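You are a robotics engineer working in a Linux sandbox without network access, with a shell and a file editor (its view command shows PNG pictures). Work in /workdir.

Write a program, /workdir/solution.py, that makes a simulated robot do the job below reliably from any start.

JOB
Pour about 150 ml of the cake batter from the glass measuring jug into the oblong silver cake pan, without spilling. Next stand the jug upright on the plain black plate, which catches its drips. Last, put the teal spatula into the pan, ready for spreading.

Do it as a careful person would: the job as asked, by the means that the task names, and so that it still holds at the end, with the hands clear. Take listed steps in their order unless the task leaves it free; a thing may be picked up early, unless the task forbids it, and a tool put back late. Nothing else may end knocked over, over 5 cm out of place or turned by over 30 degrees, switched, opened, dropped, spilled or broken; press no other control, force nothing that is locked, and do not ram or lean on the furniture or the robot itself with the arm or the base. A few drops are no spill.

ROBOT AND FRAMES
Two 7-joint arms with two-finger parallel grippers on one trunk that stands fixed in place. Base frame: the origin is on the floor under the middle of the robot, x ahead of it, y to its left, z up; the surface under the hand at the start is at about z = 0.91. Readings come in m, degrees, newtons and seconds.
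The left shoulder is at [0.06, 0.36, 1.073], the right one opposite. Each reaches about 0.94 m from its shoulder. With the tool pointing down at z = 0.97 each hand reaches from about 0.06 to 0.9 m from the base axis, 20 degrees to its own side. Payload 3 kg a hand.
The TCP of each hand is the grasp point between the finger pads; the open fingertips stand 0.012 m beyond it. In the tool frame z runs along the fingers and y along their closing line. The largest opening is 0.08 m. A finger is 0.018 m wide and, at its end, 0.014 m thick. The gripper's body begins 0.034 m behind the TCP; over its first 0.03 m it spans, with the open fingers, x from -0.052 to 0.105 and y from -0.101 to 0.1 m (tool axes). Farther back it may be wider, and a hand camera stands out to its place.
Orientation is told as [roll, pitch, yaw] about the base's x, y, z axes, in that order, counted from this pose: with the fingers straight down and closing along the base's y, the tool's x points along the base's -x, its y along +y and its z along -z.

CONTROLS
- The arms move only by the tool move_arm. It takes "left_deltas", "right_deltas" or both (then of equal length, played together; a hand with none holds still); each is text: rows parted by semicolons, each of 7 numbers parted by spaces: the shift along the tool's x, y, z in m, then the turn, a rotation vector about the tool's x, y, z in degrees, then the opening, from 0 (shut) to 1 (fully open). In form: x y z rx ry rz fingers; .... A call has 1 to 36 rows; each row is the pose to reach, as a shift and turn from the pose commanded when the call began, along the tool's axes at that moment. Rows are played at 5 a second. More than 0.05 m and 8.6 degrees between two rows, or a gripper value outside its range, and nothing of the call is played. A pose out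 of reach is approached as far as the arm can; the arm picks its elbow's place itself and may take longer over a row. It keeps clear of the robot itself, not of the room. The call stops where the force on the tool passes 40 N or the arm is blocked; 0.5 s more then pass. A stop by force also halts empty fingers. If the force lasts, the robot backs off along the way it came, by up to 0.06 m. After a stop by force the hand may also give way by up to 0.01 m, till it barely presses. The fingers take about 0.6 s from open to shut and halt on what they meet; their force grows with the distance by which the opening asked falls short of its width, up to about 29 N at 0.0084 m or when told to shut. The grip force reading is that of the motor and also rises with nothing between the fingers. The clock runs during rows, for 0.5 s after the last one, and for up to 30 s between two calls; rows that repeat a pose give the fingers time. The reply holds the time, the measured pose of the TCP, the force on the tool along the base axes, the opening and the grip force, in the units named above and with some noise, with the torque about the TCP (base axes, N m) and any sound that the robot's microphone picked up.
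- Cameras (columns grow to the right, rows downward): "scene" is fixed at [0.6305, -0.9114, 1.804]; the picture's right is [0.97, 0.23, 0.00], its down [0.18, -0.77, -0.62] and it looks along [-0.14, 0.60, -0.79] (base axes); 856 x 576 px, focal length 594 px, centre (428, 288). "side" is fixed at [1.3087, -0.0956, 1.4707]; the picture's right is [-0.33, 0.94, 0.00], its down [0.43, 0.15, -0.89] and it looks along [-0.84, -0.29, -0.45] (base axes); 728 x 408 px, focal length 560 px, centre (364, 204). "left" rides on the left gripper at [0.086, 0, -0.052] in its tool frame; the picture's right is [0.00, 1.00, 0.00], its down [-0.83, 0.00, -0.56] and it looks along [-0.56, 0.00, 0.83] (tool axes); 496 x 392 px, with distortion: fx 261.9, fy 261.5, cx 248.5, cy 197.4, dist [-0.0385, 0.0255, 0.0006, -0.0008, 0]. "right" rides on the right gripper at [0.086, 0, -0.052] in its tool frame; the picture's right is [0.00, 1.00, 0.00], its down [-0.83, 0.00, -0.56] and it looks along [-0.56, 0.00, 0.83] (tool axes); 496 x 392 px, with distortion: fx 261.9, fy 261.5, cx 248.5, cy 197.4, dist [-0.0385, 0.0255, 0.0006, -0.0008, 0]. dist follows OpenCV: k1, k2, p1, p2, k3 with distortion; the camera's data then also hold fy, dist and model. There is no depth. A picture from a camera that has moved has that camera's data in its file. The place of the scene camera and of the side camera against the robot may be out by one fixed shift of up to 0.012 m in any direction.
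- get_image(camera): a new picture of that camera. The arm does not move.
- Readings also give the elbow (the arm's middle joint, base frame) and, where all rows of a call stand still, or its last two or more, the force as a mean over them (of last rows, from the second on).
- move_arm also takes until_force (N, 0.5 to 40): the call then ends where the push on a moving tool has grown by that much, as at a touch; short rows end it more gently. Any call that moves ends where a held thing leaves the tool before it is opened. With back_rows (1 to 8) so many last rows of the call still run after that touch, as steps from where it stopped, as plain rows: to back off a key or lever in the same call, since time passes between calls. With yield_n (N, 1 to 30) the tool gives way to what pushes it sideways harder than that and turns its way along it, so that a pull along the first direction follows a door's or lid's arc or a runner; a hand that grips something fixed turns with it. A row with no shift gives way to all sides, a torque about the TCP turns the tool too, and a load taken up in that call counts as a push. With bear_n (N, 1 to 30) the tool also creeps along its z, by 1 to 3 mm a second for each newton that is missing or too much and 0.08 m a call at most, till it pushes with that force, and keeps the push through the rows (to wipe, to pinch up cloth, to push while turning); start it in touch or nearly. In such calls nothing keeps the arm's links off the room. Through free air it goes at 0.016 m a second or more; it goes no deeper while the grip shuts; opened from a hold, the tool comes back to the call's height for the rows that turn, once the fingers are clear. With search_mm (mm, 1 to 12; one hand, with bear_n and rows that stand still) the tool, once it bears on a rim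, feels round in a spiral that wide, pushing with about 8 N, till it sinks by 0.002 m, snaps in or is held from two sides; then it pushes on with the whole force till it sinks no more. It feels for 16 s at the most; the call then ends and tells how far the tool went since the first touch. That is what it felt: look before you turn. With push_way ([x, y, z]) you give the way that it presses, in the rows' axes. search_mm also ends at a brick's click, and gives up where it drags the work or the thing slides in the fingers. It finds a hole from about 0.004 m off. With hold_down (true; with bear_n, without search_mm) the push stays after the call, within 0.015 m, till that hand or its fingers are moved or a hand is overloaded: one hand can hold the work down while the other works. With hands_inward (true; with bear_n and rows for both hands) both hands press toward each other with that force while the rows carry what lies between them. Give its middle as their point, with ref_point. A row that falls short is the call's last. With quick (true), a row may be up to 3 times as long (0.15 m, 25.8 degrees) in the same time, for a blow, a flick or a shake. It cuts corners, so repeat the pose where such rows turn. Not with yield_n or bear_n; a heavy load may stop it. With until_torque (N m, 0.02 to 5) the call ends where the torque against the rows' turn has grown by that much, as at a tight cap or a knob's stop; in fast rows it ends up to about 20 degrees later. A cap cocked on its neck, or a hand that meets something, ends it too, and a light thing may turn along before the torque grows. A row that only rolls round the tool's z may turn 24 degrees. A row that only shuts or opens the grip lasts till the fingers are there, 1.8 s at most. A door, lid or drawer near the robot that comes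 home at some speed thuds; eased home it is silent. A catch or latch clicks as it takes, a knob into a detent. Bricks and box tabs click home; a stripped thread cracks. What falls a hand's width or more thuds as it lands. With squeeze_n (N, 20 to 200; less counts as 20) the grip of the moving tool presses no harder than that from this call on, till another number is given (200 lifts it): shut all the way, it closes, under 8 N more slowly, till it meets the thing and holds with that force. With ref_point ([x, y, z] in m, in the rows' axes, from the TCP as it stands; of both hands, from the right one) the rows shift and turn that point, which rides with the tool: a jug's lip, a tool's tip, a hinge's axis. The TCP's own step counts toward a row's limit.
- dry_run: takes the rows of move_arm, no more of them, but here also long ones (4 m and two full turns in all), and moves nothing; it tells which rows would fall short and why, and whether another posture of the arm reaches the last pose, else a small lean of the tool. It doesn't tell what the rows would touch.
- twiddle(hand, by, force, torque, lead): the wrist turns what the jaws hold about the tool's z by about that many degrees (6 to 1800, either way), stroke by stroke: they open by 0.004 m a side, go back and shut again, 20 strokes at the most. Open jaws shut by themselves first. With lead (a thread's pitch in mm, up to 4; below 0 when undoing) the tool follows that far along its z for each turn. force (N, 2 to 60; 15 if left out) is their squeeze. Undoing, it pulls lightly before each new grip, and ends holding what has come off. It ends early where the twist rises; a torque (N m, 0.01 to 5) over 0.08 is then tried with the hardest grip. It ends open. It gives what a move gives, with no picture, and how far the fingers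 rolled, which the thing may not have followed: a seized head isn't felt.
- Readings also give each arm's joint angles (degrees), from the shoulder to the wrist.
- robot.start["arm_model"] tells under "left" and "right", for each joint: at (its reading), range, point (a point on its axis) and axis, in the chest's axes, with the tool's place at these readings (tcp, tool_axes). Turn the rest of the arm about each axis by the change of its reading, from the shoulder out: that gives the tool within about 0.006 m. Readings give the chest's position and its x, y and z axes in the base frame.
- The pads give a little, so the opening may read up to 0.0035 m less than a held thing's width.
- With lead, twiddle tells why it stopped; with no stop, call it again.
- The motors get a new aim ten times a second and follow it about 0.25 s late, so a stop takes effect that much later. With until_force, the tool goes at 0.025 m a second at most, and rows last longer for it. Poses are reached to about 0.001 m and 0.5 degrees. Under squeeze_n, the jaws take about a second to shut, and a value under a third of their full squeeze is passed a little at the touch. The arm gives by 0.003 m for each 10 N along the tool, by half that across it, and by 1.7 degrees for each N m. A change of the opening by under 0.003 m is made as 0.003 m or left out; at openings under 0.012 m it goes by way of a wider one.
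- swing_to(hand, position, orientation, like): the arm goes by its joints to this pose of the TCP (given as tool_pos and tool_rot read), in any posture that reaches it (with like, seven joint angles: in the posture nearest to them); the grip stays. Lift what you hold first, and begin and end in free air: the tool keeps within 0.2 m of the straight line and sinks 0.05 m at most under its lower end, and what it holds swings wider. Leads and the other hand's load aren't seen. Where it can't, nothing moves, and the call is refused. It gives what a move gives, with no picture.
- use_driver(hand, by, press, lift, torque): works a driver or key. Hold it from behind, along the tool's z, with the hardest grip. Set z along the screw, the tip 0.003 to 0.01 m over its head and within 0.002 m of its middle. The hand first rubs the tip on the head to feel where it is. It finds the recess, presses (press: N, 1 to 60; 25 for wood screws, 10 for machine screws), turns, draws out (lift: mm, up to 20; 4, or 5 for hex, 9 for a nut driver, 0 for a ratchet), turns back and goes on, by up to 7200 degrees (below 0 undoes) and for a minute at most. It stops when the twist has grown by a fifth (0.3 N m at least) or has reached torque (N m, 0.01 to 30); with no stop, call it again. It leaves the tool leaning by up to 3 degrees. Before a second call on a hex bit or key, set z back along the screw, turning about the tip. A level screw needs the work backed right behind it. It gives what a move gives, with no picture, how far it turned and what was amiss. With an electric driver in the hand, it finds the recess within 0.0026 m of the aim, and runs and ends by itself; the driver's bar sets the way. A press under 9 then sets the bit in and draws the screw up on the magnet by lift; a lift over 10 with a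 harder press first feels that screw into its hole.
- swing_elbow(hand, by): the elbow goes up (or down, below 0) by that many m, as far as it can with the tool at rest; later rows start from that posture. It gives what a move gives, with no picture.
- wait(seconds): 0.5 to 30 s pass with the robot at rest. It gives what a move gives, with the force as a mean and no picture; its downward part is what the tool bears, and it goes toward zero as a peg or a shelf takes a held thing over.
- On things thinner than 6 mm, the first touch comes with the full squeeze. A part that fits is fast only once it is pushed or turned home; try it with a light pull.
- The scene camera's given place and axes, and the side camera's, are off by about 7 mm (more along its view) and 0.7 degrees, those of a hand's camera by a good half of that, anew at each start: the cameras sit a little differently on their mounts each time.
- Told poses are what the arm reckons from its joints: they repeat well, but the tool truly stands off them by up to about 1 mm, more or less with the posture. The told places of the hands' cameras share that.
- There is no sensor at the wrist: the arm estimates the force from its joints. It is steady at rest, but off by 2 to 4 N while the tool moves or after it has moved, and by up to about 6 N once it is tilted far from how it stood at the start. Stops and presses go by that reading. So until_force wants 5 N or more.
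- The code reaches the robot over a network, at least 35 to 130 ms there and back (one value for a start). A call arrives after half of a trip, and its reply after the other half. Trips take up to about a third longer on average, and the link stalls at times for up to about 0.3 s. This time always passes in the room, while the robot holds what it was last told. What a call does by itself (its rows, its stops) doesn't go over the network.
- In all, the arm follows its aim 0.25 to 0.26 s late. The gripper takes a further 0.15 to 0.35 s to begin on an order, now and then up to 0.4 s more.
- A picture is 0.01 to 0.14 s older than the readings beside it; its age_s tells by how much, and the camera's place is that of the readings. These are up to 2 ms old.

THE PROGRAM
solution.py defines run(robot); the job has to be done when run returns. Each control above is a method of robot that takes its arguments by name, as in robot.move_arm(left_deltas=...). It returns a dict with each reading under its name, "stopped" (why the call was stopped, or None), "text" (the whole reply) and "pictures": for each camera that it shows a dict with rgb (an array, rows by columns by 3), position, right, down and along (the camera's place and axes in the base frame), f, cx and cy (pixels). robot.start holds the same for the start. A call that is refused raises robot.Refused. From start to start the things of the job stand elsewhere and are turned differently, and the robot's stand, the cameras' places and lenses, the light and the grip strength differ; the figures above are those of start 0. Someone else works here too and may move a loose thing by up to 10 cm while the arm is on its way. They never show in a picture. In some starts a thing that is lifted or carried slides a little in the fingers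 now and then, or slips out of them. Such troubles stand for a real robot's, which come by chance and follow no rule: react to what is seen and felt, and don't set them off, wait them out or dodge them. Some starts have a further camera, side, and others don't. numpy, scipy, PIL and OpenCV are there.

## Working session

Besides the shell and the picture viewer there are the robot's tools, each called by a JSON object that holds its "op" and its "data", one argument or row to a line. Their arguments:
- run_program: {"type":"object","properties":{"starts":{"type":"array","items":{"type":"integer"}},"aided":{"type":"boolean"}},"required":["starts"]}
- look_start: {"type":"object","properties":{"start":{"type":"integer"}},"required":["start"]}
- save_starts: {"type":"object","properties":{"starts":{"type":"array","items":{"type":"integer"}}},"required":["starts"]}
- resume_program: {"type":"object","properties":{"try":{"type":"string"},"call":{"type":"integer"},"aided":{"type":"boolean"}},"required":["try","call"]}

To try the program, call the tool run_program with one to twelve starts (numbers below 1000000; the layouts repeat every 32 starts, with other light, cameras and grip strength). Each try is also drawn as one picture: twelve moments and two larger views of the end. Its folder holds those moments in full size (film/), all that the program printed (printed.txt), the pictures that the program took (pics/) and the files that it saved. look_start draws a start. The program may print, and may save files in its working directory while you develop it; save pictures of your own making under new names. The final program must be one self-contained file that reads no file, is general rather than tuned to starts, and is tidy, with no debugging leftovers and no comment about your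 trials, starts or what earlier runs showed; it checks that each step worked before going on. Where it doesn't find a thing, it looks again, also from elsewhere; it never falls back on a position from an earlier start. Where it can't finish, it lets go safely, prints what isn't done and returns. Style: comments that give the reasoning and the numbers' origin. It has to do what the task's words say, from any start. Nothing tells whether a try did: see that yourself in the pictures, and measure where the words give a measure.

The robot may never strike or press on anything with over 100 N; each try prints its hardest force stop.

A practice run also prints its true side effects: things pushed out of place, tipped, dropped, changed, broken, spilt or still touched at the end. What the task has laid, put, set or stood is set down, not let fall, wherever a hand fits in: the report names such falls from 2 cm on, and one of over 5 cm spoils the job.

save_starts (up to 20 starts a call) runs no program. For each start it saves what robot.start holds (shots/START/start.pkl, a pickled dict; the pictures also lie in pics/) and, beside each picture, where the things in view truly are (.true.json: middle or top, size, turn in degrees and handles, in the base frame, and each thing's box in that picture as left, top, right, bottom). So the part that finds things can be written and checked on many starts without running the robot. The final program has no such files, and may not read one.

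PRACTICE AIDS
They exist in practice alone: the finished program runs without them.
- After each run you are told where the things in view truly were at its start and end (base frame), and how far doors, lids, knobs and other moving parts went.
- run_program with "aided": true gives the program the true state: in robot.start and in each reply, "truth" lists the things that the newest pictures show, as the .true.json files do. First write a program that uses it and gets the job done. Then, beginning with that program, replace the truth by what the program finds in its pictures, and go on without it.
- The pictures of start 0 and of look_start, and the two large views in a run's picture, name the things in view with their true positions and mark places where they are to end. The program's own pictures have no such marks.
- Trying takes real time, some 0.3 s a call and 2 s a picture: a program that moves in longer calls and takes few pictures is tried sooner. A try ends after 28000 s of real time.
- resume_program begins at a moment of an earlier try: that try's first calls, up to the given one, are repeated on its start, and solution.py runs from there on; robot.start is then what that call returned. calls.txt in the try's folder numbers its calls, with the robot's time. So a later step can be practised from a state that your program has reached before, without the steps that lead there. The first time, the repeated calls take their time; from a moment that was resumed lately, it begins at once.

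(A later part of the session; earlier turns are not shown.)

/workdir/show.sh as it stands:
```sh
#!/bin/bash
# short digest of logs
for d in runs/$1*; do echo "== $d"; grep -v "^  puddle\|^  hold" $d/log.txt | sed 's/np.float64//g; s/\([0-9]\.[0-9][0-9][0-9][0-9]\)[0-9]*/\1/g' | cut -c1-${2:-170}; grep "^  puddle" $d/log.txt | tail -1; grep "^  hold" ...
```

```bash
cd /workdir; ./show.sh 023
```

```text
== runs/023_start34
TROUBLE 16.1 the plate is nowhere to be seen
TROUBLE 41.7 the plate is nowhere to be seen
  STOP right 45.4 None {} [ 0.5925 -0.3304  1.3454] 0.04 [-1.6, 0.5, 0.5] ['right hand out of reach, approached as far as the arm can: row 3 (row 3: the arm is stretched;
TROUBLE 60.9 the plate is nowhere to be seen
  STOP right 64.5 None {} [ 0.6784 -0.3994  1.3057] 0.04 [0.8, 0.1, 1.1] ['right hand out of reach, approached as far as the arm can: row 2 (row 2: the arm is stretched; 
TROUBLE 79.6 the plate is nowhere to be seen
  STOP right 83.3 None {} [ 0.6141 -0.1593  1.3338] 0.04 [0.3, 0.4, 0.7] ['right hand out of reach, approached as far as the arm can: row 3 (row 3: the arm is stretched; 

== runs/023_start46
pan [err -0.2 4.7 yaw 0.3] plate [err -1.3 4.1 yaw 0.0]
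jug [err 0.9 -0.2 yaw -0.1] match 0.68 V 242 misfit 0.16 [-1.3 -0.9  0.2 -0.7 -7.1 -1.7]
pre-grasp -34.0 49 [err 1.6 0.2 yaw -0.2] match 0.61
closed on jug 0.0037 [ 0.5796 -0.3824  0.9887]
pinch [0.3542 0.0032 0.1728] match 0.71
left [ 0.451  -0.0198  1.173 ] [err -0.7 -4.7 yaw -0.4] ((0.9416), (0.8073))
  plate [err 0.3 1.2 yaw 0.0] ['0.72 0.53 0.84']
short 0 0
  plate [err 2.8 -6.5 yaw 0.0] ['0.55 0.51 0.52']
  touch 0.4 [-0.6, -0.4, -3.3]
set down jug [ 0.9 -0.4  0.9] 0.3 [0.2, -0.3, -4.0]
standing jug [err 1.3 0.1 yaw 0.0] match 0.77
  plate [err -0.2 -0.5 yaw 0.0] ['0.53 1.00 0.73']
pan [err 0.9 0.5 yaw 0.2] right camera V 149.8
in pan? [err 4.1 6.1 yaw -1.0]
spatula [err -0.9 -0.9 yaw -1.0] [err -0.9 0.1 yaw -1.0] [0.57 0.97]
  pre-grasp [0.025 0.    0.007] [err 0.1 -0.9 yaw -1.0] [0.59 0.93]
  touch 0.4 [0.4, -1.1, 1.7]
closed on spatula 0.0133 [ 0.4171 -0.3689  0.9231]
pan under spatula [err -6.4 -2.4 yaw -0.2] ((0.4083), (0.9782)) true-in-hand [-0. -0. -1.] tilt 0 w 0.0133
  touch 1.2 [-0.6, 0.2, 2.2]
set down spatula [-0.4  0.8  1.9] 0.2 [-0.6, -0.5, -0.2]
pan [err 0.8 0.3 yaw 0.2] right camera V 202.5
in pan? [err 0.2 -0.6 yaw 0.0]
  puddle t 78.0 tilt 35.0 V 150.0 share 1.00 [-53.  10.] true-in-hand [-3. -0.  0.] tilt 36 w 0.0037
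0.68/0.9 0.75/1.1 0.67/1.0 0.70/0.9 0.74/0.9 0.77/0.9 0.77/0.9 
== runs/023_start47
pan [err -1.0 2.1 yaw 0.0] plate [err -3.8 1.8 yaw 0.0]
jug [err 0.4 2.2 yaw -0.8] match 0.66 V 237 misfit 0.16 [ 0.8  0.8 -5.9 -4.  -2.9  2.3]
pre-grasp -34.0 111 [err 0.5 0.9 yaw -1.1] match 0.59
closed on jug 0.0038 [ 0.5394 -0.4237  0.9881]
pinch [ 1.5842e+00  9.0000e-04 -1.0382e+00] match 0.73
left [ 0.4505 -0.0218  1.168 ] [err 2.8 -6.4 yaw -0.3] ((0.8833), (0.8584))
  plate [err 1.0 1.7 yaw 0.0] ['0.73 0.54 0.80']
short 0 0
  plate [err 5.4 -3.5 yaw 0.0] ['0.55 0.53 0.56']
  touch 0.8 [-1.0, -0.4, -4.1]
set down jug [-0.1  0.7  0.8] 0.4 [-1.0, -0.4, -6.3]
standing jug [err 0.5 1.8 yaw -0.8] match 0.77
  plate [err 0.1 1.2 yaw 0.0] ['0.58 1.00 0.73']
pan [err -0.1 2.1 yaw -0.2] right camera V 152.3
in pan? [err 1.1 11.8 yaw 0.0]
spatula [err -0.9 -0.2 yaw 0.0] [err 0.1 -0.2 yaw 0.0] [0.54 0.99]
  pre-grasp [0.025 0.    0.007] [err 0.1 -0.1 yaw -1.0] [0.53 1.  ]
  touch 0.5 [-1.3, -0.6, 1.2]
closed on spatula 0.0132 [ 0.4208 -0.4296  0.9234]
pan under spatula [err -7.1 -1.7 yaw -0.4] ((0.4416), (0.8076)) true-in-hand [ 1.  1. -5.] tilt 7 w 0.0130
  touch 2.3 [0.7, -2.8, 0.7]
set down spatula [ 0.3 -0.3  2.9] 0.2 [-0.1, -2.7, -0.7]
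pan [err -0.3 2.5 yaw -0.1] right camera V 187.3
in pan? [err -1.4 0.5 yaw 0.0]
  puddle t 86.8 tilt 35.0 V 152.9 share 1.00 [-54.   5.] true-in-hand [-2.  0.  1.] tilt 36 w 0.0038
0.70/0.7 0.74/0.8 0.64/0.8 0.64/0.9 0.65/0.8 0.73/0.7 0.74/0.8 0.74/0.8 
== runs/023_start48
pan [err -0.6 -0.5 yaw -0.1] plate [err -2.6 -2.3 yaw 0.0]
jug [err -1.2 -0.4 yaw -0.5] match 0.60 V 224 misfit 0.18 [ 0.2 -1.4 -0.5 -4.3  5.8 -6.4]
pre-grasp -34.0 -39 [err -1.2 -0.9 yaw -0.6] match 0.59
closed on jug 0.0037 [ 0.6562 -0.4808  0.9876]
pinch [ 5.050e-01  2.000e-04 -4.759e-01] match 0.80
left [ 0.5008 -0.0745  1.1703] [err 3.0 -5.7 yaw -0.3] ((0.9333), (0.7962))
  plate [err 0.5 -0.2 yaw 0.0] ['0.75 0.53 0.90']
short 0 0
  plate [err 5.0 -5.0 yaw 0.0] ['0.56 0.56 0.67']
  touch 0.0 [-1.0, 0.0, -4.6]
set down jug [-0.   0.9  0.2] 0.0 [-0.2, -0.1, -5.7]
standing jug [err -0.3 0.4 yaw -0.2] match 0.76
  plate [err -0.4 0.6 yaw 0.0] ['0.57 1.00 0.75']
pan [err -0.3 1.7 yaw 0.4] right camera V 148.1
in pan? [err 2.0 5.0 yaw -0.0]
spatula [err -1.0 0.0 yaw -0.0] [err 0.0 1.0 yaw -0.0] [0.51 0.99]
  pre-grasp [0.025 0.    0.007] [err 0.0 0.0 yaw -0.0] [0.57 0.97]
  touch 0.3 [-1.4, -0.8, -1.3]
closed on spatula 0.0129 [ 0.468  -0.4186  0.923 ]
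pan under spatula [err 0.2 1.3 yaw 0.4] ((0.375), (0.9318)) true-in-hand [-1. -0. -1.] tilt 0 w 0.0129
  touch 0.8 [0.3, -0.4, 0.3]
set down spatula [-0.3  0.1  2.1] 0.2 [-0.6, -0.3, -1.8]
pan [err -0.5 2.2 yaw 0.4] right camera V 189.3
in pan? [err -0.2 2.2 yaw 0.0]
  puddle t 80.5 tilt 35.0 V 149.1 share 1.00 [-54.   2.] true-in-hand [-1.  1.  1.] tilt 36 w 0.0037
0.79/0.8 0.79/0.9 0.69/0.9 0.68/0.7 0.77/0.7 0.77/0.8 0.77/0.8 
== runs/023_start49
pan [err -1.8 2.6 yaw 0.0] plate [err -3.1 -2.2 yaw 0.0]
jug [err 0.2 1.2 yaw -0.7] match 0.60 V 261 misfit 0.14 [-0.4  2.2  0.1 -2.5  5.3 -2. ]
pre-grasp -34.0 126 [err 1.4 -0.0 yaw -0.9] match 0.58
closed on jug 0.0037 [ 0.5282 -0.4244  0.9881]
pinch [0.4261 0.0156 1.1612] match 0.53
left [ 0.4489 -0.0215  1.1686] [err -4.4 4.2 yaw 0.3] ((0.9), (0.8113))
  plate [err 2.6 -1.2 yaw 0.0] ['0.73 0.35 0.88']
short 0 0
  plate [err 13.3 -27.8 yaw 0.0] ['0.59 0.26 0.55']
  plate [err 2.8 -0.5 yaw 0.0] ['0.76 0.42 0.92']
short 0 0
  touch 18.4 [0.3, 0.5, -4.6]
  touch 17.9 [-0.2, 1.0, -3.7]
TROUBLE 119.9 something is under the jug
  touch 18.0 [0.8, 2.2, -3.7]
set down jug [ 0.1  0.  18.9] 0.3 [1.1, 2.5, -5.9]
  plate [err 1.0 0.1 yaw 0.0] ['0.41 0.69 0.88']
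jug [err -0.0 0.9 yaw -0.5] match 0.68 V 113 misfit 0.14 [ 0.   1.7  3.5 -2.8  3.2  1.3]
pre-grasp -34.0 126 [err 0.1 1.1 yaw -0.8] match 0.64
closed on jug 0.0037 [ 0.5269 -0.4218  0.9878]
pinch [ 0.8373  0.0017 -0.3422] match 0.79
  plate [err 1.1 -0.1 yaw 0.0] ['0.72 0.51 0.82']
short 0 0
  plate [err 2.3 -10.5 yaw 0.0] ['0.57 0.46 0.60']
  touch -0.3 [2.4, 1.1, -4.6]
set down jug [ 0.4 -0.5  0.3] 0.2 [1.5, 0.8, -5.9]
standing jug [err 1.3 0.4 yaw -1.0] match 0.77
  plate [err 0.6 0.3 yaw 0.0] ['0.53 1.00 0.71']
pan [err 0.2 0.9 yaw -0.1] right camera V 150.8
in pan? [err 2.0 5.0 yaw 0.0]
spatula [err -1.0 -1.0 yaw -1.0] [err 0.0 0.0 yaw -1.0] [0.57 0.98]
  pre-grasp [0.025 0.    0.007] [err 0.0 0.0 yaw -1.0] [0.61 0.96]
  touch 0.3 [0.7, 1.6, -0.5]
closed on spatula 0.013 [ 0.4239 -0.3402  0.9234]
pan under spatula [err 18.4 -0.1 yaw -0.5] ((0.2833), (0.775)) true-in-hand [  4.  -1. -10.] tilt 8 w 0.0128
pan under spatula [err 34.8 0.3 yaw -0.4] ((0.2666), (0.7567)) true-in-hand [  5.  -0. -10.] tilt 8 w 0.0128
pan under spatula [err 40.0 0.9 yaw -0.3] ((0.3083), (0.7179)) true-in-hand [  5.  -1. -10.] tilt 8 w 0.0128
  touch 25.5 [1.8, 0.9, 0.9]
TROUBLE 244.0 something is under the spatula
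  touch 5.3 [1.4, 0.7, -0.6]
  touch 3.9 [2.0, 1.0, -0.2]
set down spatula [0.5 0.3 5. ] 0.3 [1.3, 1.3, -1.2]
pan [err 0.5 0.7 yaw 0.1] right camera V 163.5
in pan? None
spatula [err -1.0 0.0 yaw 0.0] [err 0.0 1.0 yaw 0.0] [0.57 0.97]
  pre-grasp [0.025 0.    0.007] None [0.55 0.14]
TROUBLE 279.3 the spatula was moved
pan [err 0.2 0.7 yaw -0.0] right camera V 163.0
in pan? [err 2.0 4.0 yaw 0.0]
spatula [err -1.0 1.0 yaw -1.0] [err -1.0 1.0 yaw -1.0] [0.53 0.98]
  pre-grasp [0.025 0.    0.007] [err 0.0 0.0 yaw 0.0] [0.59 0.97]
  touch 0.3 [1.4, 0.5, 0.0]
closed on spatula 0.013 [ 0.4141 -0.3063  0.9233]
  STOP right 312.6 stopped in row 5 (right hand): the held thing left the tool; the commanded pose is now the measured one {} [ 0.5034 -0.2316  1.1184] 0.0 [0.0, 1.7, -1.
TROUBLE 312.6 the spatula has slipped out of the fingers
pan [err 0.5 0.8 yaw -0.0] right camera V 162.9
in pan? [err -0.4 3.1 yaw 0.0]
spatula [err -1.4 -1.9 yaw 0.0] [err -0.4 1.1 yaw 0.0] [0.62 0.9 ]
  pre-grasp [-0.015  0.     0.007] [err -0.4 0.1 yaw 0.0] [0.68 0.89]
  touch 5.4 [1.9, 0.9, -0.1]
  touch 5.5 [2.4, 0.2, -1.2]
closed on spatula 0.0123 [ 0.4908 -0.3266  0.9282]
  touch -0.2 [1.6, 0.6, -0.9]
set down spatula [ 0.1 -0.3  0.4] 0.3 [1.8, 0.7, -2.1]
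spatula [err -0.4 -3.9 yaw 0.0] [err -0.4 1.1 yaw 0.0] [0.63 0.92]
  pre-grasp [0.025 0.    0.007] [err 0.6 -1.9 yaw 0.0] [0.66 0.94]
  touch 0.3 [1.2, 1.6, 0.1]
closed on spatula 0.013 [ 0.494  -0.3413  0.9234]
pan under spatula [err -6.4 -1.5 yaw -0.3] ((0.325), (0.9767)) true-in-hand [-2. -0.  2.] tilt 178 w 0.0130
  touch 0.1 [1.3, 1.0, 0.0]
set down spatula [ 0.3 -0.4  1.2] 0.1 [1.7, 0.7, -0.5]
pan [err 0.5 1.0 yaw -0.1] right camera V 194.6
in pan? [err 0.0 -0.2 yaw -1.0]
  puddle t 92.5 tilt 35.0 V 150.5 share 1.00 [-52.  20.] true-in-hand [  0.  -0. -17.] tilt 34 w 0.0037
0.70/-16.0 0.70/-15.9 0.74/-15.8 0.64/-15.9 0.73/-15.8 0.78/-15.8 0.80/-15.8 0.81/-15.8 0.80/-15.9 0.81/-15.8 0.79/-15.8 0.77/-15.9 0.78/-16.3 0.81/0.8 0.80/0.8 0.80/0.9 0.80/0.9 
== runs/023_start51
pan [err 18.1 6.8 yaw -0.5] plate [err -0.9 -2.9 yaw 0.0]
jug [err 1.3 -1.0 yaw -1.0] match 0.72 V 269 misfit 0.16 [ 0.6 -0.5 -3.3 -0.1  3.1 -6.2]
pre-grasp -34.0 64 [err 1.6 -0.6 yaw -1.2] match 0.63
closed on jug 0.0036 [ 0.5767 -0.3503  0.9874]
pinch [-0.1361  0.0003 -0.0767] match 0.77
left [ 0.4916 -0.0317  1.1775] [err -1.1 -2.6 yaw -0.3] ((0.875), (0.8285))
left [ 0.5012 -0.0095  1.1895] [err -2.1 -2.0 yaw -0.2] ((0.9), (0.9038))
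  plate [err 1.0 0.9 yaw 0.0] ['0.79 0.51 0.80']
short 0 0
  plate [err 5.9 -4.3 yaw 0.0] ['0.63 0.53 0.78']
  touch -0.8 [-1.0, 0.1, -2.8]
set down jug [-0.1  1.  -0.3] 0.2 [-1.3, 0.2, -5.0]
standing jug [err 1.6 -0.3 yaw -1.0] match 0.78
  plate [err 0.5 -0.3 yaw 0.0] ['0.60 1.00 0.70']
pan [err 0.5 0.5 yaw 0.0] right camera V 151.5
in pan? [err 3.0 5.0 yaw -0.0]
spatula [err -0.9 -0.9 yaw -1.0] [err -0.9 0.1 yaw -1.0] [0.52 0.99]
  pre-grasp [0.025 0.    0.007] [err 0.1 -0.9 yaw -1.0] [0.61 0.97]
  touch 0.4 [-0.8, 0.4, 1.3]
closed on spatula 0.0131 [ 0.4174 -0.3682  0.9233]
pan under spatula [err -6.5 -1.7 yaw -0.3] ((0.4166), (1.0)) true-in-hand [-1. -0. -1.] tilt 0 w 0.0131
  touch 1.2 [-0.3, 0.3, 2.2]
set down spatula [0.1 0.  1.6] 0.2 [-0.3, 0.5, -0.4]
pan [err 0.5 0.6 yaw 0.0] right camera V 191.4
in pan? [err 0.2 -0.6 yaw 0.0]
  puddle t 89.7 tilt 35.0 V 151.4 share 1.00 [-53.  -0.] true-in-hand [-2.  0.  2.] tilt 36 w 0.0036
0.81/1.0 0.82/1.1 0.67/1.1 0.71/1.1 0.78/1.2 0.79/1.2 0.79/1.1 
```

```bash
cd /workdir; ls; cat build.sh; wc -l src/*; cat src/a_head.py src/b_view.py
```

```text
T.npy
__pycache__
base_exp.py
build.sh
cams3.pkl
dev.py
dev_grip.py
dev_rec.py
dev_sp.py
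dev_truth.py
e1.py
e10.py
e11.py
e2.py
e3.py
e4.py
e5.py
e6.py
e7.py
e8.py
e9.py
ev.py
f1.py
f2.py
final.py
g1.py
g2.py
g3.py
g4.py
g5.py
h1.py
h2.py
lib_dev.py
m1.py
m2.py
m3.py
m4.py
m5.py
o1.txt
o2.txt
pics
runs
sets.pkl
shots
show.sh
sol.py
solution.py
src
src_old19
start0
t1.py
t10.py
t11.py
t12.py
t13.py
t14.py
t15.py
t2.py
t3.py
t4.py
t5.py
t6.py
t7.py
t8.py
t9.py
v1.py
v2.py
v3.py
viz.py
#!/bin/bash
# sol.py: sources as they are; dev.py: with recorder; final.py: without logging lines
cd /workdir; python3 - <<'PY'
import glob,re
s='\n\n\n'.join(open(f).read().strip('\n') for f in sorted(glob.glob('src/[a-z]_*.py')))+'\n'
open('sol.py','w').write(s)
open('dev.py','w').write(s+open('dev_rec.py').read())
open('final.py','w').write(''.join(l for l in s.splitlines(True) if not re.match(r'\s*(log\(|log_grip\(|DBG\.)',l)))
PY
   83 src/a_head.py
  227 src/b_view.py
  239 src/c_jug.py
  161 src/d_things.py
  115 src/e_arm.py
  426 src/f_job.py
 1251 total
"""Pour 150 ml of batter into the cake pan, stand the jug on the black plate, lay the spatula in the pan.

The right hand does the work, and its camera the measuring.  Lengths are in m, angles in degrees
and volumes in ml.  The things' shapes were measured in pictures; their places are always looked up.
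"""
from itertools import product

import cv2
import numpy as np
from scipy.optimize import least_squares
from scipy.spatial.transform import Rotation

WANTED_ML = 150.0
ENOUGH_ML = 138.0                           # a second pour adds about 10 ml at the least
COUNTER_Z = 0.91                            # from the task
UP = np.array([0.0, 0.0, 1.0])
TOOL_DOWN = np.diag([-1.0, 1.0, -1.0])      # the tool's axes at orientation [0, 0, 0]
CAMERA_AT = np.array([0.086, 0.0, -0.052])  # the hand camera's place and line of sight, in tool axes
CAMERA_ALONG = np.array([-0.562, 0.0, 0.827])


class Trouble(Exception):
    """A step can't be finished."""


# ---------------------------------------------------------------- geometry

def turn(axis, degrees):
    return Rotation.from_euler(axis, degrees, degrees=True).as_matrix()


def heading(vector):
    return np.degrees(np.arctan2(vector[1], vector[0]))


def wrap(angle, middle=0.0):
    return (angle - middle + 180) % 360 - 180 + middle


class Pose:
    """A place p and axes R.  Poses chain with @ and carry points when called."""

    def __init__(self, p=(0, 0, 0), R=np.eye(3)):
        self.p, self.R = np.array(p, float), np.array(R, float)

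    def __matmul__(self, other):
        return Pose(self(other.p), self.R @ other.R)

    def __call__(self, points):
        return np.asarray(points, float) @ self.R.T + self.p

    def inverse(self):
        return Pose(-self.R.T @ self.p, self.R.T)

    def shifted(self, by):
        return Pose(self.p + by, self.R)

    def nudged(self, step):
        """Shifted by step[:3] and turned by the rotation vector step[3:] (radians), in its own axes."""
        return self @ Pose(step[:3], Rotation.from_rotvec(step[3:6]).as_matrix())

    @property
    def yaw(self):
        return heading(self.R[:, 0])

    @property
    def tilt(self):
        return np.degrees(np.arccos(min(1.0, self.R[2, 2])))


def level_pose(x, y, z, yaw):
    return Pose((x, y, z), turn('z', yaw))


def angle_between(a, b):
    return np.degrees(Rotation.from_matrix(a.R.T @ b.R).magnitude())


def apart(a, b):
    """The distance of two poses, seen from above."""
    return np.linalg.norm((a.p - b.p)[:2])


# ---------------------------------------------------------------- pictures

def blur(image, sigma):
    return cv2.GaussianBlur(image, (0, 0), sigma)


class View:
    """One picture with its camera.  A hand camera's view also knows the tool's pose and the opening."""

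    def __init__(self, picture, opening=None, mount=np.zeros(6)):
        self.rgb = picture['rgb'].astype(np.float32)
        self.grey = self.rgb.mean(axis=2)
        # Red parts batter, steel and granite best from the black plate; its logarithm takes out the exposure.
        self.light = np.log(blur(self.rgb[..., 0], 0.7) + 15)
        self.edges = blur(np.tanh(np.hypot(*np.gradient(self.light)) / 0.08), 0.8)
        self.focal = np.array([picture['f'], picture.get('fy', picture['f'])])
        self.centre = np.array([picture['cx'], picture['cy']])
        self.dist = np.array(picture.get('dist', np.zeros(5)), float)
        u, _, vt = np.linalg.svd(np.array([picture[k] for k in ('right', 'down', 'along')], float).T)
        self.told = Pose(picture['position'], u @ vt)
        self.correct(mount)
        self.clear = np.ones_like(self.grey)
        if opening is not None:
            axes = np.array([[0, 1, 0], np.cross(CAMERA_ALONG, [0, 1, 0]), CAMERA_ALONG]).T
            self.tool = self.told @ Pose(CAMERA_AT, axes).inverse()
            self.mask_fingers(opening)

    def correct(self, mount):
        self.pose = self.told.nudged(mount)

    def mask_fingers(self, opening):
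        """Pad and shank as boxes (x, y from the pad's face, z), 3 mm larger than they are."""
        for side in (-1, 1):
            for half, outer, top, tip in ((0.012, 0.018, -0.010, 0.016), (0.014, 0.031, -0.040, -0.004)):
                corners = [(x, side * (opening / 2 + y), z)
                           for x in (-half, half) for y in (-0.004, outer) for z in (top, tip)]
                self.hide(self.tool(corners))

    def hide(self, corners):
        """Leave out of the picture what the body with these corners covers."""
        cv2.fillConvexPoly(self.clear, cv2.convexHull(self.project(corners).astype(np.int32)), 0)

    def project(self, points):
        q = (points - self.pose.p) @ self.pose.R
        depth = np.maximum(q[..., 2], 0.01)
        x, y = np.clip(q[..., 0] / depth, -2, 2), np.clip(q[..., 1] / depth, -2, 2)
        k1, k2, p1, p2, k3 = self.dist
        r2 = x * x + y * y
        radial = 1 + r2 * (k1 + r2 * (k2 + r2 * k3))
        bent = np.stack([x * radial + 2 * p1 * x * y + p2 * (r2 + 2 * x * x),
                         y * radial + 2 * p2 * x * y + p1 * (r2 + 2 * y * y)], axis=-1)
        return bent * self.focal + self.centre

    def on_plane(self, pixels, z):
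        """Where the pixels' rays meet the level plane at height z."""
        flat = ((pixels - self.centre) / self.focal).reshape(-1, 1, 2)
        flat = cv2.undistortPoints(flat, np.eye(3), self.dist).reshape(-1, 2)
        rays = np.c_[flat, np.ones(len(flat))] @ self.pose.R.T
        return self.pose.p + rays * ((z - self.pose.p[2]) / rays[:, 2:])

    def sample(self, image, points):
        """The image's values at a two-dimensional array of points in the room; 0 outside the picture."""
        pixels = self.project(points).astype(np.float32)
        return cv2.remap(image, pixels[..., 0], pixels[..., 1], cv2.INTER_LINEAR)

    def sees(self, points):
        return self.sample(self.clear, points) > 0.99


def plan_grid(middle, half, z, step):
    """Points of a level square.  Sampling a view there gives a plan: rows along x, columns along y."""
    ticks = np.arange(-half, half, step)
    x, y = np.meshgrid(middle[0] + ticks, middle[1] + ticks, indexing='ij')
    return np.stack([x, y, np.full_like(x, z)], axis=-1)


def calibrate_mount(views, middle):
    """The hand camera's offset on its mount, and the median misfit.

    The camera sits several mm off its told place, too much for a finger that goes into a jug.  The
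    offset is the one with which the granite's specks fall on the same spots in all views.
    """
    grid = plan_grid(middle, 0.2, COUNTER_Z, 0.001)
    sift, found = cv2.SIFT_create(1200), []
    for view in views:
        plan = np.clip(view.sample(view.grey, grid) * 1.5, 0, 255).astype(np.uint8)
        seen = cv2.erode(view.sees(grid).astype(np.uint8), np.ones((9, 9), np.uint8))
        keys, words = sift.detectAndCompute(plan, seen)
        if len(keys) > 20:
            spots = grid[0, 0] + 0.001 * np.array([(key.pt[1], key.pt[0], 0) for key in keys])
            found.append((view, spots, words, view.project(spots)))
    pairs = []
    for i, (a, spots_a, words_a, pixels_a) in enumerate(found):
        for b, spots_b, words_b, pixels_b in found[:i]:
            same = np.array([(m.queryIdx, m.trainIdx) for m, n in cv2.BFMatcher().knnMatch(words_a, words_b, k=2)
                             if m.distance < 0.7 * n.distance
                             and np.linalg.norm(spots_a[m.queryIdx] - spots_b[m.trainIdx]) < 0.025])
            if len(same) > 10:
                pairs.append((a, pixels_a[same[:, 0]], b, pixels_b[same[:, 1]]))
    if len(pairs) < 3:
        return None, np.inf

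    def misfit(mount):
        for view in views:
            view.correct(mount)
        gaps = [(a.on_plane(pa, COUNTER_Z) - b.on_plane(pb, COUNTER_Z))[:, :2].ravel() for a, pa, b, pb in pairs]
        return np.concatenate(gaps + [0.1 * mount])

    fit = least_squares(misfit, np.zeros(6), loss='cauchy', f_scale=0.0005, x_scale=0.001)
    return fit.x, np.median(np.abs(misfit(fit.x)))


def peak(values):
    """Index of each row's largest value, between samples by a parabola, and that value."""
    rows, k = np.arange(len(values)), np.clip(values.argmax(axis=1), 1, values.shape[1] - 2)
    before, top, after = values[rows, k - 1], values[rows, k], values[rows, k + 1]
    return k + np.clip((after - before) / np.maximum(2 * (2 * top - before - after), 1e-9), -1, 1), top


class Shape:
    """A rectangle with round corners, or a circle, about the origin."""

    def __init__(self, half_x, half_y, corner):
        self.core, self.corner = np.array([half_x, half_y]) - corner, corner

    def distance(self, points):
        """From the outline; below 0 inside it."""
        q = np.abs(points[..., :2]) - self.core
        return np.linalg.norm(np.maximum(q, 0), axis=-1) + np.minimum(q.max(axis=-1), 0) - self.corner

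    def outline(self, count):
        """Evenly spaced points on the outline, and their outward normals."""
        bearing = np.radians(np.arange(0.5, 361))
        normals = np.c_[np.cos(bearing), np.sin(bearing), 0 * bearing]
        points = self.corner * normals + np.sign(normals) * np.r_[self.core, 0]
        length = np.r_[0, np.cumsum(np.linalg.norm(np.diff(points, axis=0), axis=1))]
        wanted = np.arange(count) * length[-1] / count
        return [np.array([np.interp(wanted, length, c) for c in part.T]).T for part in (points, normals)]


def circle(radius):
    return Shape(radius, radius, radius)


class Plan:
    """A view redrawn from straight above, true to scale for things at height z."""

    def __init__(self, view, middle, half, z, step):
        self.view, self.step = view, step
        self.grid = plan_grid(middle, half, z, step)
        self.seen = view.sees(self.grid).astype(np.float32)

    def mean(self, image, shape, inner, outer, yaw=0.0):
        """For the shape set down on each cell: the image's mean over the band from inner to outer beside
        its outline, and the share of that band that is in sight."""
        cells = int((np.linalg.norm(shape.core) + shape.corner + max(outer, 0)) / self.step) + 1
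        points = plan_grid((0.5 * self.step,) * 2, (cells + 0.5) * self.step, 0, self.step)
        distance = shape.distance(points @ turn('z', yaw))
        band = np.clip(np.minimum(distance - inner, outer - distance) / self.step + 0.5, 0, 1).astype(np.float32)
        total, share = (cv2.filter2D(layer, -1, band / band.sum(), borderType=cv2.BORDER_CONSTANT)
                        for layer in (self.view.sample(image, self.grid) * self.seen, self.seen))
        return total / np.maximum(share, 0.05), share

    def peaks(self, score, count=1, apart=0.06):
        """The highest separate peaks of a score for each cell: their values and places."""
        score, found = score.copy(), []
        for _ in range(count):
            best = np.unravel_index(score.argmax(), score.shape)
            found.append((float(score[best]), self.grid[best]))
            score[np.linalg.norm(self.grid - self.grid[best], axis=-1) < apart] = -np.inf
        return found


def falling(profiles):
    """Where the picture gets darker on the way out."""
    return -np.gradient(profiles, axis=1)


def step_up(profiles):
    """Where the picture first gets brighter on the way out."""
    return np.gradient(np.maximum.accumulate(profiles, axis=1), axis=1)


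def ridge(profiles):
    """Where a bright line crosses; the samples are half a pixel apart."""
    return profiles - np.maximum(np.roll(profiles, 4, axis=1), np.roll(profiles, -4, axis=1))


def fit_outline(view, image, shape, pose, response, spread, reaches=(6, 3)):
    """Lay a level shape onto the strongest responses within so many pixels of its outline.

    spread tells how far x, y, z, yaw (radians) and the shape's size may be off; 0 holds one fixed.  Gives
    the pose, the growth in size, the share of the outline in sight and the share of that which fits.
    """
    spread, x = np.array(spread, float), np.zeros(5)
    points, normals = shape.outline(120)

    def placed(x):
        step = x * spread
        return pose.shifted(step[:3]) @ Pose(R=turn('z', np.degrees(step[3]))), step[4]

    for reach in reaches:
        here, growth = placed(x)
        edge, out = here(points + growth * normals), normals @ here.R.T
        along = np.cross(UP, out)
        # On a slanted view a step along the normal moves across the outline by this many pixels a metre.
        u, v = [(view.project(edge + 0.001 * way) - view.project(edge)) / 0.001 for way in (out, along)]
        scale = np.abs(u[:, 0] * v[:, 1] - u[:, 1] * v[:, 0]) / (np.linalg.norm(v, axis=1) + 1e-6)
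        # The shapes are true to about 1.5 mm, so close views are read no finer than that.
        scale = np.clip(scale, 1e-6, 1 / 0.0015)
        offsets = np.arange(-reach - 2, reach + 2.1, 0.5) / scale[:, None]
        probes = edge[:, None] + offsets[..., None] * out[:, None]
        seen = view.sees(probes).all(axis=1)
        if seen.sum() < 20:
            return pose, 0.0, 0.0, 0.0
        profiles = sum(view.sample(image, probes + side * (along / scale[:, None])[:, None]) for side in (-1, 0, 1))
        k, strength = peak(response(profiles / 3)[seen, 4:-4])
        pixels = view.project(edge[seen] + ((0.5 * k - reach) / scale[seen])[:, None] * out[seen])

        def misfit(x):
            here, growth = placed(x)
            gaps = (shape.distance(here.inverse()(view.on_plane(pixels, here.p[2]))) - growth) * scale[seen]
            return np.r_[gaps * (strength > 0), 0.3 * x]

        for softness in (reach / 3, 0.5):
            x = least_squares(misfit, x, loss='cauchy', f_scale=softness, max_nfev=15).x
    return (*placed(x), seen.mean(), np.mean((np.abs(misfit(x)[:-5]) < 1) & (strength > 0.01)))
```

```bash
cd /workdir; cat src/c_jug.py
```

```text
# ---------------------------------------------------------------- the jug

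# The jug's frame: origin under the middle of its foot, x toward the spout, z up.  Its wall is a cone.
JUG_FLARE = 0.125                       # growth of the radius with height
JUG_OUTER, JUG_INNER = 0.0472, 0.0435   # the wall's radii, carried down to z = 0
JUG_FLOOR = 0.005
JUG_LIP = np.array([0.071, 0.0, 0.108])
PRINT_SHOWS = 0.35                      # the print explains over half of the red detail, a wrong pose a fifth

# Clear glass hardly shows, so the jug is tracked by its two red scales.  For each: its bearing from
# the spout, the heights of its long and short bars, and its lettering as boxes (from and to in degrees
# beside the spine, middle height and half height in mm).
JUG_SCALES = (
    (-49.4, (24.6, 41.6, 56.1, 70.2), (16.5, 33.8, 49.2, 63.1),
     [(-14.6, 15.0, 88.6, 6.5), (-24.0, -18.4, 70.2, 5.3), (-41.4, -38.4, 56.1, 5.3), (-33.4, -18.4, 56.1, 5.3),
      (-21.4, -18.0, 41.6, 5.3), (-34.2, -18.8, 24.6, 5.3)]
     + [(a, b, z, 4.0) for z in (56.1, 70.2) for a, b in ((20.4, 27.8), (30.8, 39.4))]
     + [(a, b, z, 4.0) for z in (24.6, 41.6) for a, b in ((21.4, 26.2), (29.2, 38.0))]),
    (108.2, (20.0, 35.2, 48.8, 61.0, 72.8), (12.0, 27.8, 42.2, 55.0, 67.0),
     [(-7.8, 8.4, 87.0, 6.2), (-34.5, -17.8, 20.0, 5.6)]
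     + [(-38.2, -17.4, z, 5.6) for z in (35.2, 48.8, 61.0, 72.8)]
     + [(a, b, z, 4.0) for z in (48.8, 61.0, 72.8) for a, b in ((20.0, 27.8), (30.0, 38.8))]
     + [(a, b, z, 4.0) for z in (20.0, 35.2) for a, b in ((20.6, 25.4), (28.0, 37.0))]))


def jug_ink():
    """The red print as points 0.5 mm apart: their places, outward normals and inked areas."""
    bearing, z = np.meshgrid(np.arange(-180, 180, 0.5), np.arange(5, 100, 0.5))
    ink = np.zeros_like(z)
    for spine, long_bars, short_bars, letters in JUG_SCALES:
        strokes = ([(-15.3, 15.3, h, 1.8) for h in long_bars] + [(-9.3, 9.3, h, 1.1) for h in short_bars]
                   + [(-1.1, 1.1, 45.0, 33.0)])
        for boxes, cover in ((letters, 0.75), (strokes, 1.0)):
            for a, b, h, half in boxes:
                inside = (bearing >= spine + a) & (bearing <= spine + b)
                ink = np.maximum(ink, cover * inside * np.clip((half - abs(z - h)) / 0.5 + 0.5, 0, 1))
    bearing, z, ink = np.radians(bearing[ink > 0]), z[ink > 0] / 1000, ink[ink > 0]
    radius = JUG_OUTER + JUG_FLARE * z
    normals = np.c_[np.cos(bearing), np.sin(bearing), np.full_like(z, -JUG_FLARE)]
    return np.c_[normals[:, :2] * radius[:, None], z], normals, ink * radius * np.radians(0.5) * 0.0005


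INK_POINTS, INK_NORMALS, INK_AREAS = jug_ink()


def volume(depth):
    """What the jug holds when the batter stands at this height on its axis."""
    cube = lambda z: (JUG_INNER + JUG_FLARE * z) ** 3
    return 1e6 * np.pi * (cube(depth) - cube(JUG_FLOOR)) / (3 * JUG_FLARE)


def batter_depth(ml):
    depths = np.linspace(JUG_FLOOR, JUG_LIP[2], 50)
    return float(np.interp(ml, volume(depths), depths))


def redness(view):
    return (view.rgb[..., 0] - view.rgb[..., 1]) / (view.grey + 20)


def ink_in_view(view, jug, depth, every=1):
    """Pixels and projected areas of the ink that the batter doesn't hide; which of it is on the near wall."""
    points = jug(INK_POINTS[::every])
    sight = view.pose.p - points
    facing = np.sum(sight * (INK_NORMALS[::every] @ jug.R.T), axis=1)
    shown = (facing > 0) | (points[:, 2] > jug((0, 0, depth))[2])
    distance = np.maximum(-sight @ view.pose.R[:, 2], 0.02)
    area = INK_AREAS[::every] * every * shown * np.abs(facing) * view.focal[0] ** 2 / distance ** 3
    return view.project(points), area, facing > 0


class PrintMatch:
    """Compares a view with the print as it would look, both cut to detail of the strokes' size."""

    def __init__(self, view, jug, depth, sigma):
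        self.view, self.depth, self.sigma = view, depth, sigma
        pixels = ink_in_view(view, jug, depth, 7)[0]
        size = np.array(view.grey.shape[::-1])
        self.corner = np.clip(pixels.min(axis=0) - 25, 0, size - 8).astype(int)
        far = np.clip(pixels.max(axis=0) + 25, self.corner + 8, size).astype(int)
        window = np.s_[self.corner[1]:far[1], self.corner[0]:far[0]]
        self.clear = view.clear[window]
        self.seen = self.detail(blur(redness(view)[window], sigma))
        self.used = (blur(sum(self.draw(jug)), 2 + sigma) > 0.03) & (self.clear > 0)

    def detail(self, image):
        wide = 3 + 2 * self.sigma
        return image - blur(image * self.clear, wide) / (blur(self.clear, wide) + 1e-6)

    def draw(self, jug):
        """The share of each pixel that ink covers, on the near and on the far wall."""
        pixels, area, near = ink_in_view(self.view, jug, self.depth)
        height, width = self.clear.shape
        pixels = pixels - self.corner
        inside = np.all((pixels >= 0) & (pixels < (width - 1, height - 1)), axis=1)
        cell, part = pixels[inside].astype(int), pixels[inside] % 1
        index = (near[inside] * height + cell[:, 1]) * width + cell[:, 0]
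        total = sum(np.bincount(index + dx + dy * width,
                                area[inside] * abs(1 - dx - part[:, 0]) * abs(1 - dy - part[:, 1]), 2 * height * width)
                    for dx in (0, 1) for dy in (0, 1))
        return total.reshape(2, height, width).astype(np.float32)

    def compare(self, jug):
        """The misfit at each pixel, and the share of the view's detail that the print explains."""
        seen = self.seen[self.used]
        if len(seen) < 100:
            return np.zeros(len(seen)), 0.0
        # The camera smears colour by about a pixel.  Far ink is paler, so each wall gets its own gain.
        drawn = np.array([self.detail(blur(wall, np.hypot(self.sigma, 1.0)))[self.used] for wall in self.draw(jug)])
        gains = np.maximum(np.linalg.solve(drawn @ drawn.T + 1e-2 * np.eye(2), drawn @ seen), 0)
        misfit = (seen - gains @ drawn) / seen.std()
        return misfit, 1 - np.mean(misfit ** 2)


def fit_print(views, place, depth, spread, sigmas=(2.5, 0.7)):
    """Lay the print onto the views.  place(step, view) is the jug's pose for a step from the first guess,
    spread how large that step's parts may be expected to be.  Gives the step and the match (0 to 1)."""
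    spread = np.array(spread)
    step, match = np.zeros(len(spread)), 0.0
    for sigma in sigmas:
        matches = [PrintMatch(view, place(step * spread, view), depth, sigma) for view in views]

        def misfit(x):
            # Neighbouring pixels err alike, so about 100 of them count as one measurement.
            return np.concatenate([0.1 * m.compare(place(x * spread, m.view))[0] for m in matches] + [x])

        def slopes(x):
            here = misfit(x)
            return np.array([(misfit(x + 0.02 * e) - here) / 0.02 for e in np.eye(len(x))]).T

        step = least_squares(misfit, step, slopes, loss='soft_l1', f_scale=0.3, max_nfev=10, xtol=1e-3, ftol=1e-4).x
        match = np.mean([m.compare(place(step * spread, m.view))[1] for m in matches])
    return step * spread, match


def wall_cut(depth, slope, bearing):
    """Where the surface z = depth + slope * x meets the inner wall, in the jug's frame."""
    rise = slope * np.cos(bearing)
    z = (depth + JUG_INNER * rise) / (1 - JUG_FLARE * rise)
    radius = JUG_INNER + JUG_FLARE * z
    return np.stack([radius * np.cos(bearing), radius * np.sin(bearing), z], axis=-1)


def batter_body(jug, depth):
    """Points round the part of the upright jug that can't be seen through."""
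    return jug(np.concatenate([circle(JUG_OUTER + JUG_FLARE * z + 0.003).outline(24)[0] + z * UP for z in (0, depth)]))


def edge_contrast(view, jug, depths, slope):
    """For each bearing and depth: how much brighter the view is inside the batter's edge than outside,
    and whether that counts.  It doesn't on the near side, where the surface meets the batter's own flank."""
    bearing = np.radians(np.arange(0, 360, 3.0))[:, None]
    local = wall_cut(depths, slope, bearing)
    edge, out = jug(local), np.stack([np.cos(bearing), np.sin(bearing), 0 * bearing], axis=-1) @ jug.R.T
    sight = edge - view.pose.p
    pixel = np.linalg.norm(sight, axis=-1, keepdims=True) / view.focal[0]
    # Green tells pale batter from the red print as well as from a dark ground.
    green = np.log(blur(view.rgb[..., 1], 0.6) + 15)
    inner, outer = edge - 1.3 * pixel * out, edge + 1.3 * pixel * out
    counts = view.sees(inner) & view.sees(outer) & (np.sum(sight * out, axis=-1) > 0) & (local[..., 2] > JUG_FLOOR)
    return (view.sample(green, inner) - view.sample(green, outer)) * counts, counts


def read_surface(views, jug, slopes=(0.0,), low=0.007, high=0.080):
    """The batter's height on the jug's axis, its slope toward the spout, and the share of its edge that shows."""
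    depths, best = np.arange(low, high, 0.0002), (-np.inf,)
    for slope in slopes:
        contrast, counts = map(np.concatenate, zip(*[edge_contrast(view, jug, depths, slope) for view in views]))
        score = blur((np.tanh(contrast / 0.25).sum(axis=0) / (counts.sum(axis=0) + 20))[None], 1.5)[0]
        k = score.argmax()
        best = max(best, (score[k], depths[k], slope, np.sum(contrast[:, k] > 0.04) / (counts[:, k].sum() + 1)))
    return best[1:]


def refit_jug(views, jug, depth, sigmas=(2.5, 0.7)):
    """The standing jug's pose by its print, from a guess that is good to a few mm, and the match."""
    def place(step, view=None):
        return level_pose(*(jug.p + step[:3]), jug.yaw + step[3])

    step, match = fit_print(views, place, depth, (0.003, 0.003, 0.002, 3), sigmas)
    DBG.append(step)
    return place(step * (1, 1, 0, 1)), match


def find_jug(views, place, depth):
    """The jug's pose, its batter's height and the print's match, from rough ideas of the first two."""
    jugs = [level_pose(*place, yaw) for yaw in range(0, 360, 4)]
    score = np.zeros(len(jugs))
    for view in views:
        red = blur(redness(view), 2.0) - blur(redness(view), 8.0)
        for k, jug in enumerate(jugs):
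            pixels, area, _ = ink_in_view(view, jug, depth, 11)
            score[k] += area @ cv2.remap(red, pixels[None].astype(np.float32), None, cv2.INTER_LINEAR)[0]
    # The two scales look alike and lie 158 degrees apart, so the runner-up from elsewhere is tried as well.
    first = jugs[score.argmax()]
    second = jugs[np.argmax([s if angle_between(jug, first) > 40 else -np.inf for s, jug in zip(score, jugs)])]
    fits = [refit_jug(views, jug, depth, (2.5,)) for jug in (first, second)]
    DBG.append([m for _, m in fits])
    jug = max(fits, key=lambda fit: fit[1])[0]
    depth = read_surface(views, jug)[0]
    jug, match = refit_jug(views, jug, depth, (0.7,))
    return jug, read_surface(views, jug)[0], match


def jug_grip(bearing, slide=0.0, twist=0.0):
    """The tool's pose on the jug: it pinches the wall so many degrees beside the handle, leaning as the
    wall does.  At 0.078 m the hand just clears the rim; the wall may have slid down and twisted since."""
    on_wall = Pose((-0.055, 0, 0.078), turn('y', -7) @ turn('z', 90) @ TOOL_DOWN)
    return Pose(R=turn('z', bearing)) @ on_wall @ Pose((0, 0, -slide), turn('y', twist))


def follow_grip(view, seat, depth):
    """How the held jug sits in the fingers (jug_grip's arguments, last seen as seat), and the print's match."""
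    def place(step, view):
        return view.tool @ jug_grip(*(seat + step)).inverse()

    # The bars repeat every 8 mm, so the whole length of the pads is searched before the fit.
    seat = seat * (1, 0, 1)
    coarse = PrintMatch(view, place((0, 0.008, 0), view), depth, 3.0)
    steps = [(roll, slide, 0) for slide in np.arange(-0.003, 0.025, 0.003) for roll in (-2, 2)]
    seat = seat + max(steps, key=lambda step: coarse.compare(place(step, view))[1])
    step, match = fit_print([view], place, depth, (4, 0.003, 2), (2.5,))
    return seat + step, match


class Pinch:
    """Follows how the jug sits in the fingers.  The view before it is lifted tells the camera's error."""

    def __init__(self, view, bearing, depth):
        seat = np.array([bearing, 0.0, 0.0])
        self.seen, self.match = follow_grip(view, seat, depth)
        self.error = self.seen - seat

    def follow(self, view, depth):
        seen, match = follow_grip(view, self.seen, depth)
        DBG.append(match)
        if match > 0.6 * self.match:
            self.seen = seen
        return self.seen - self.error
```

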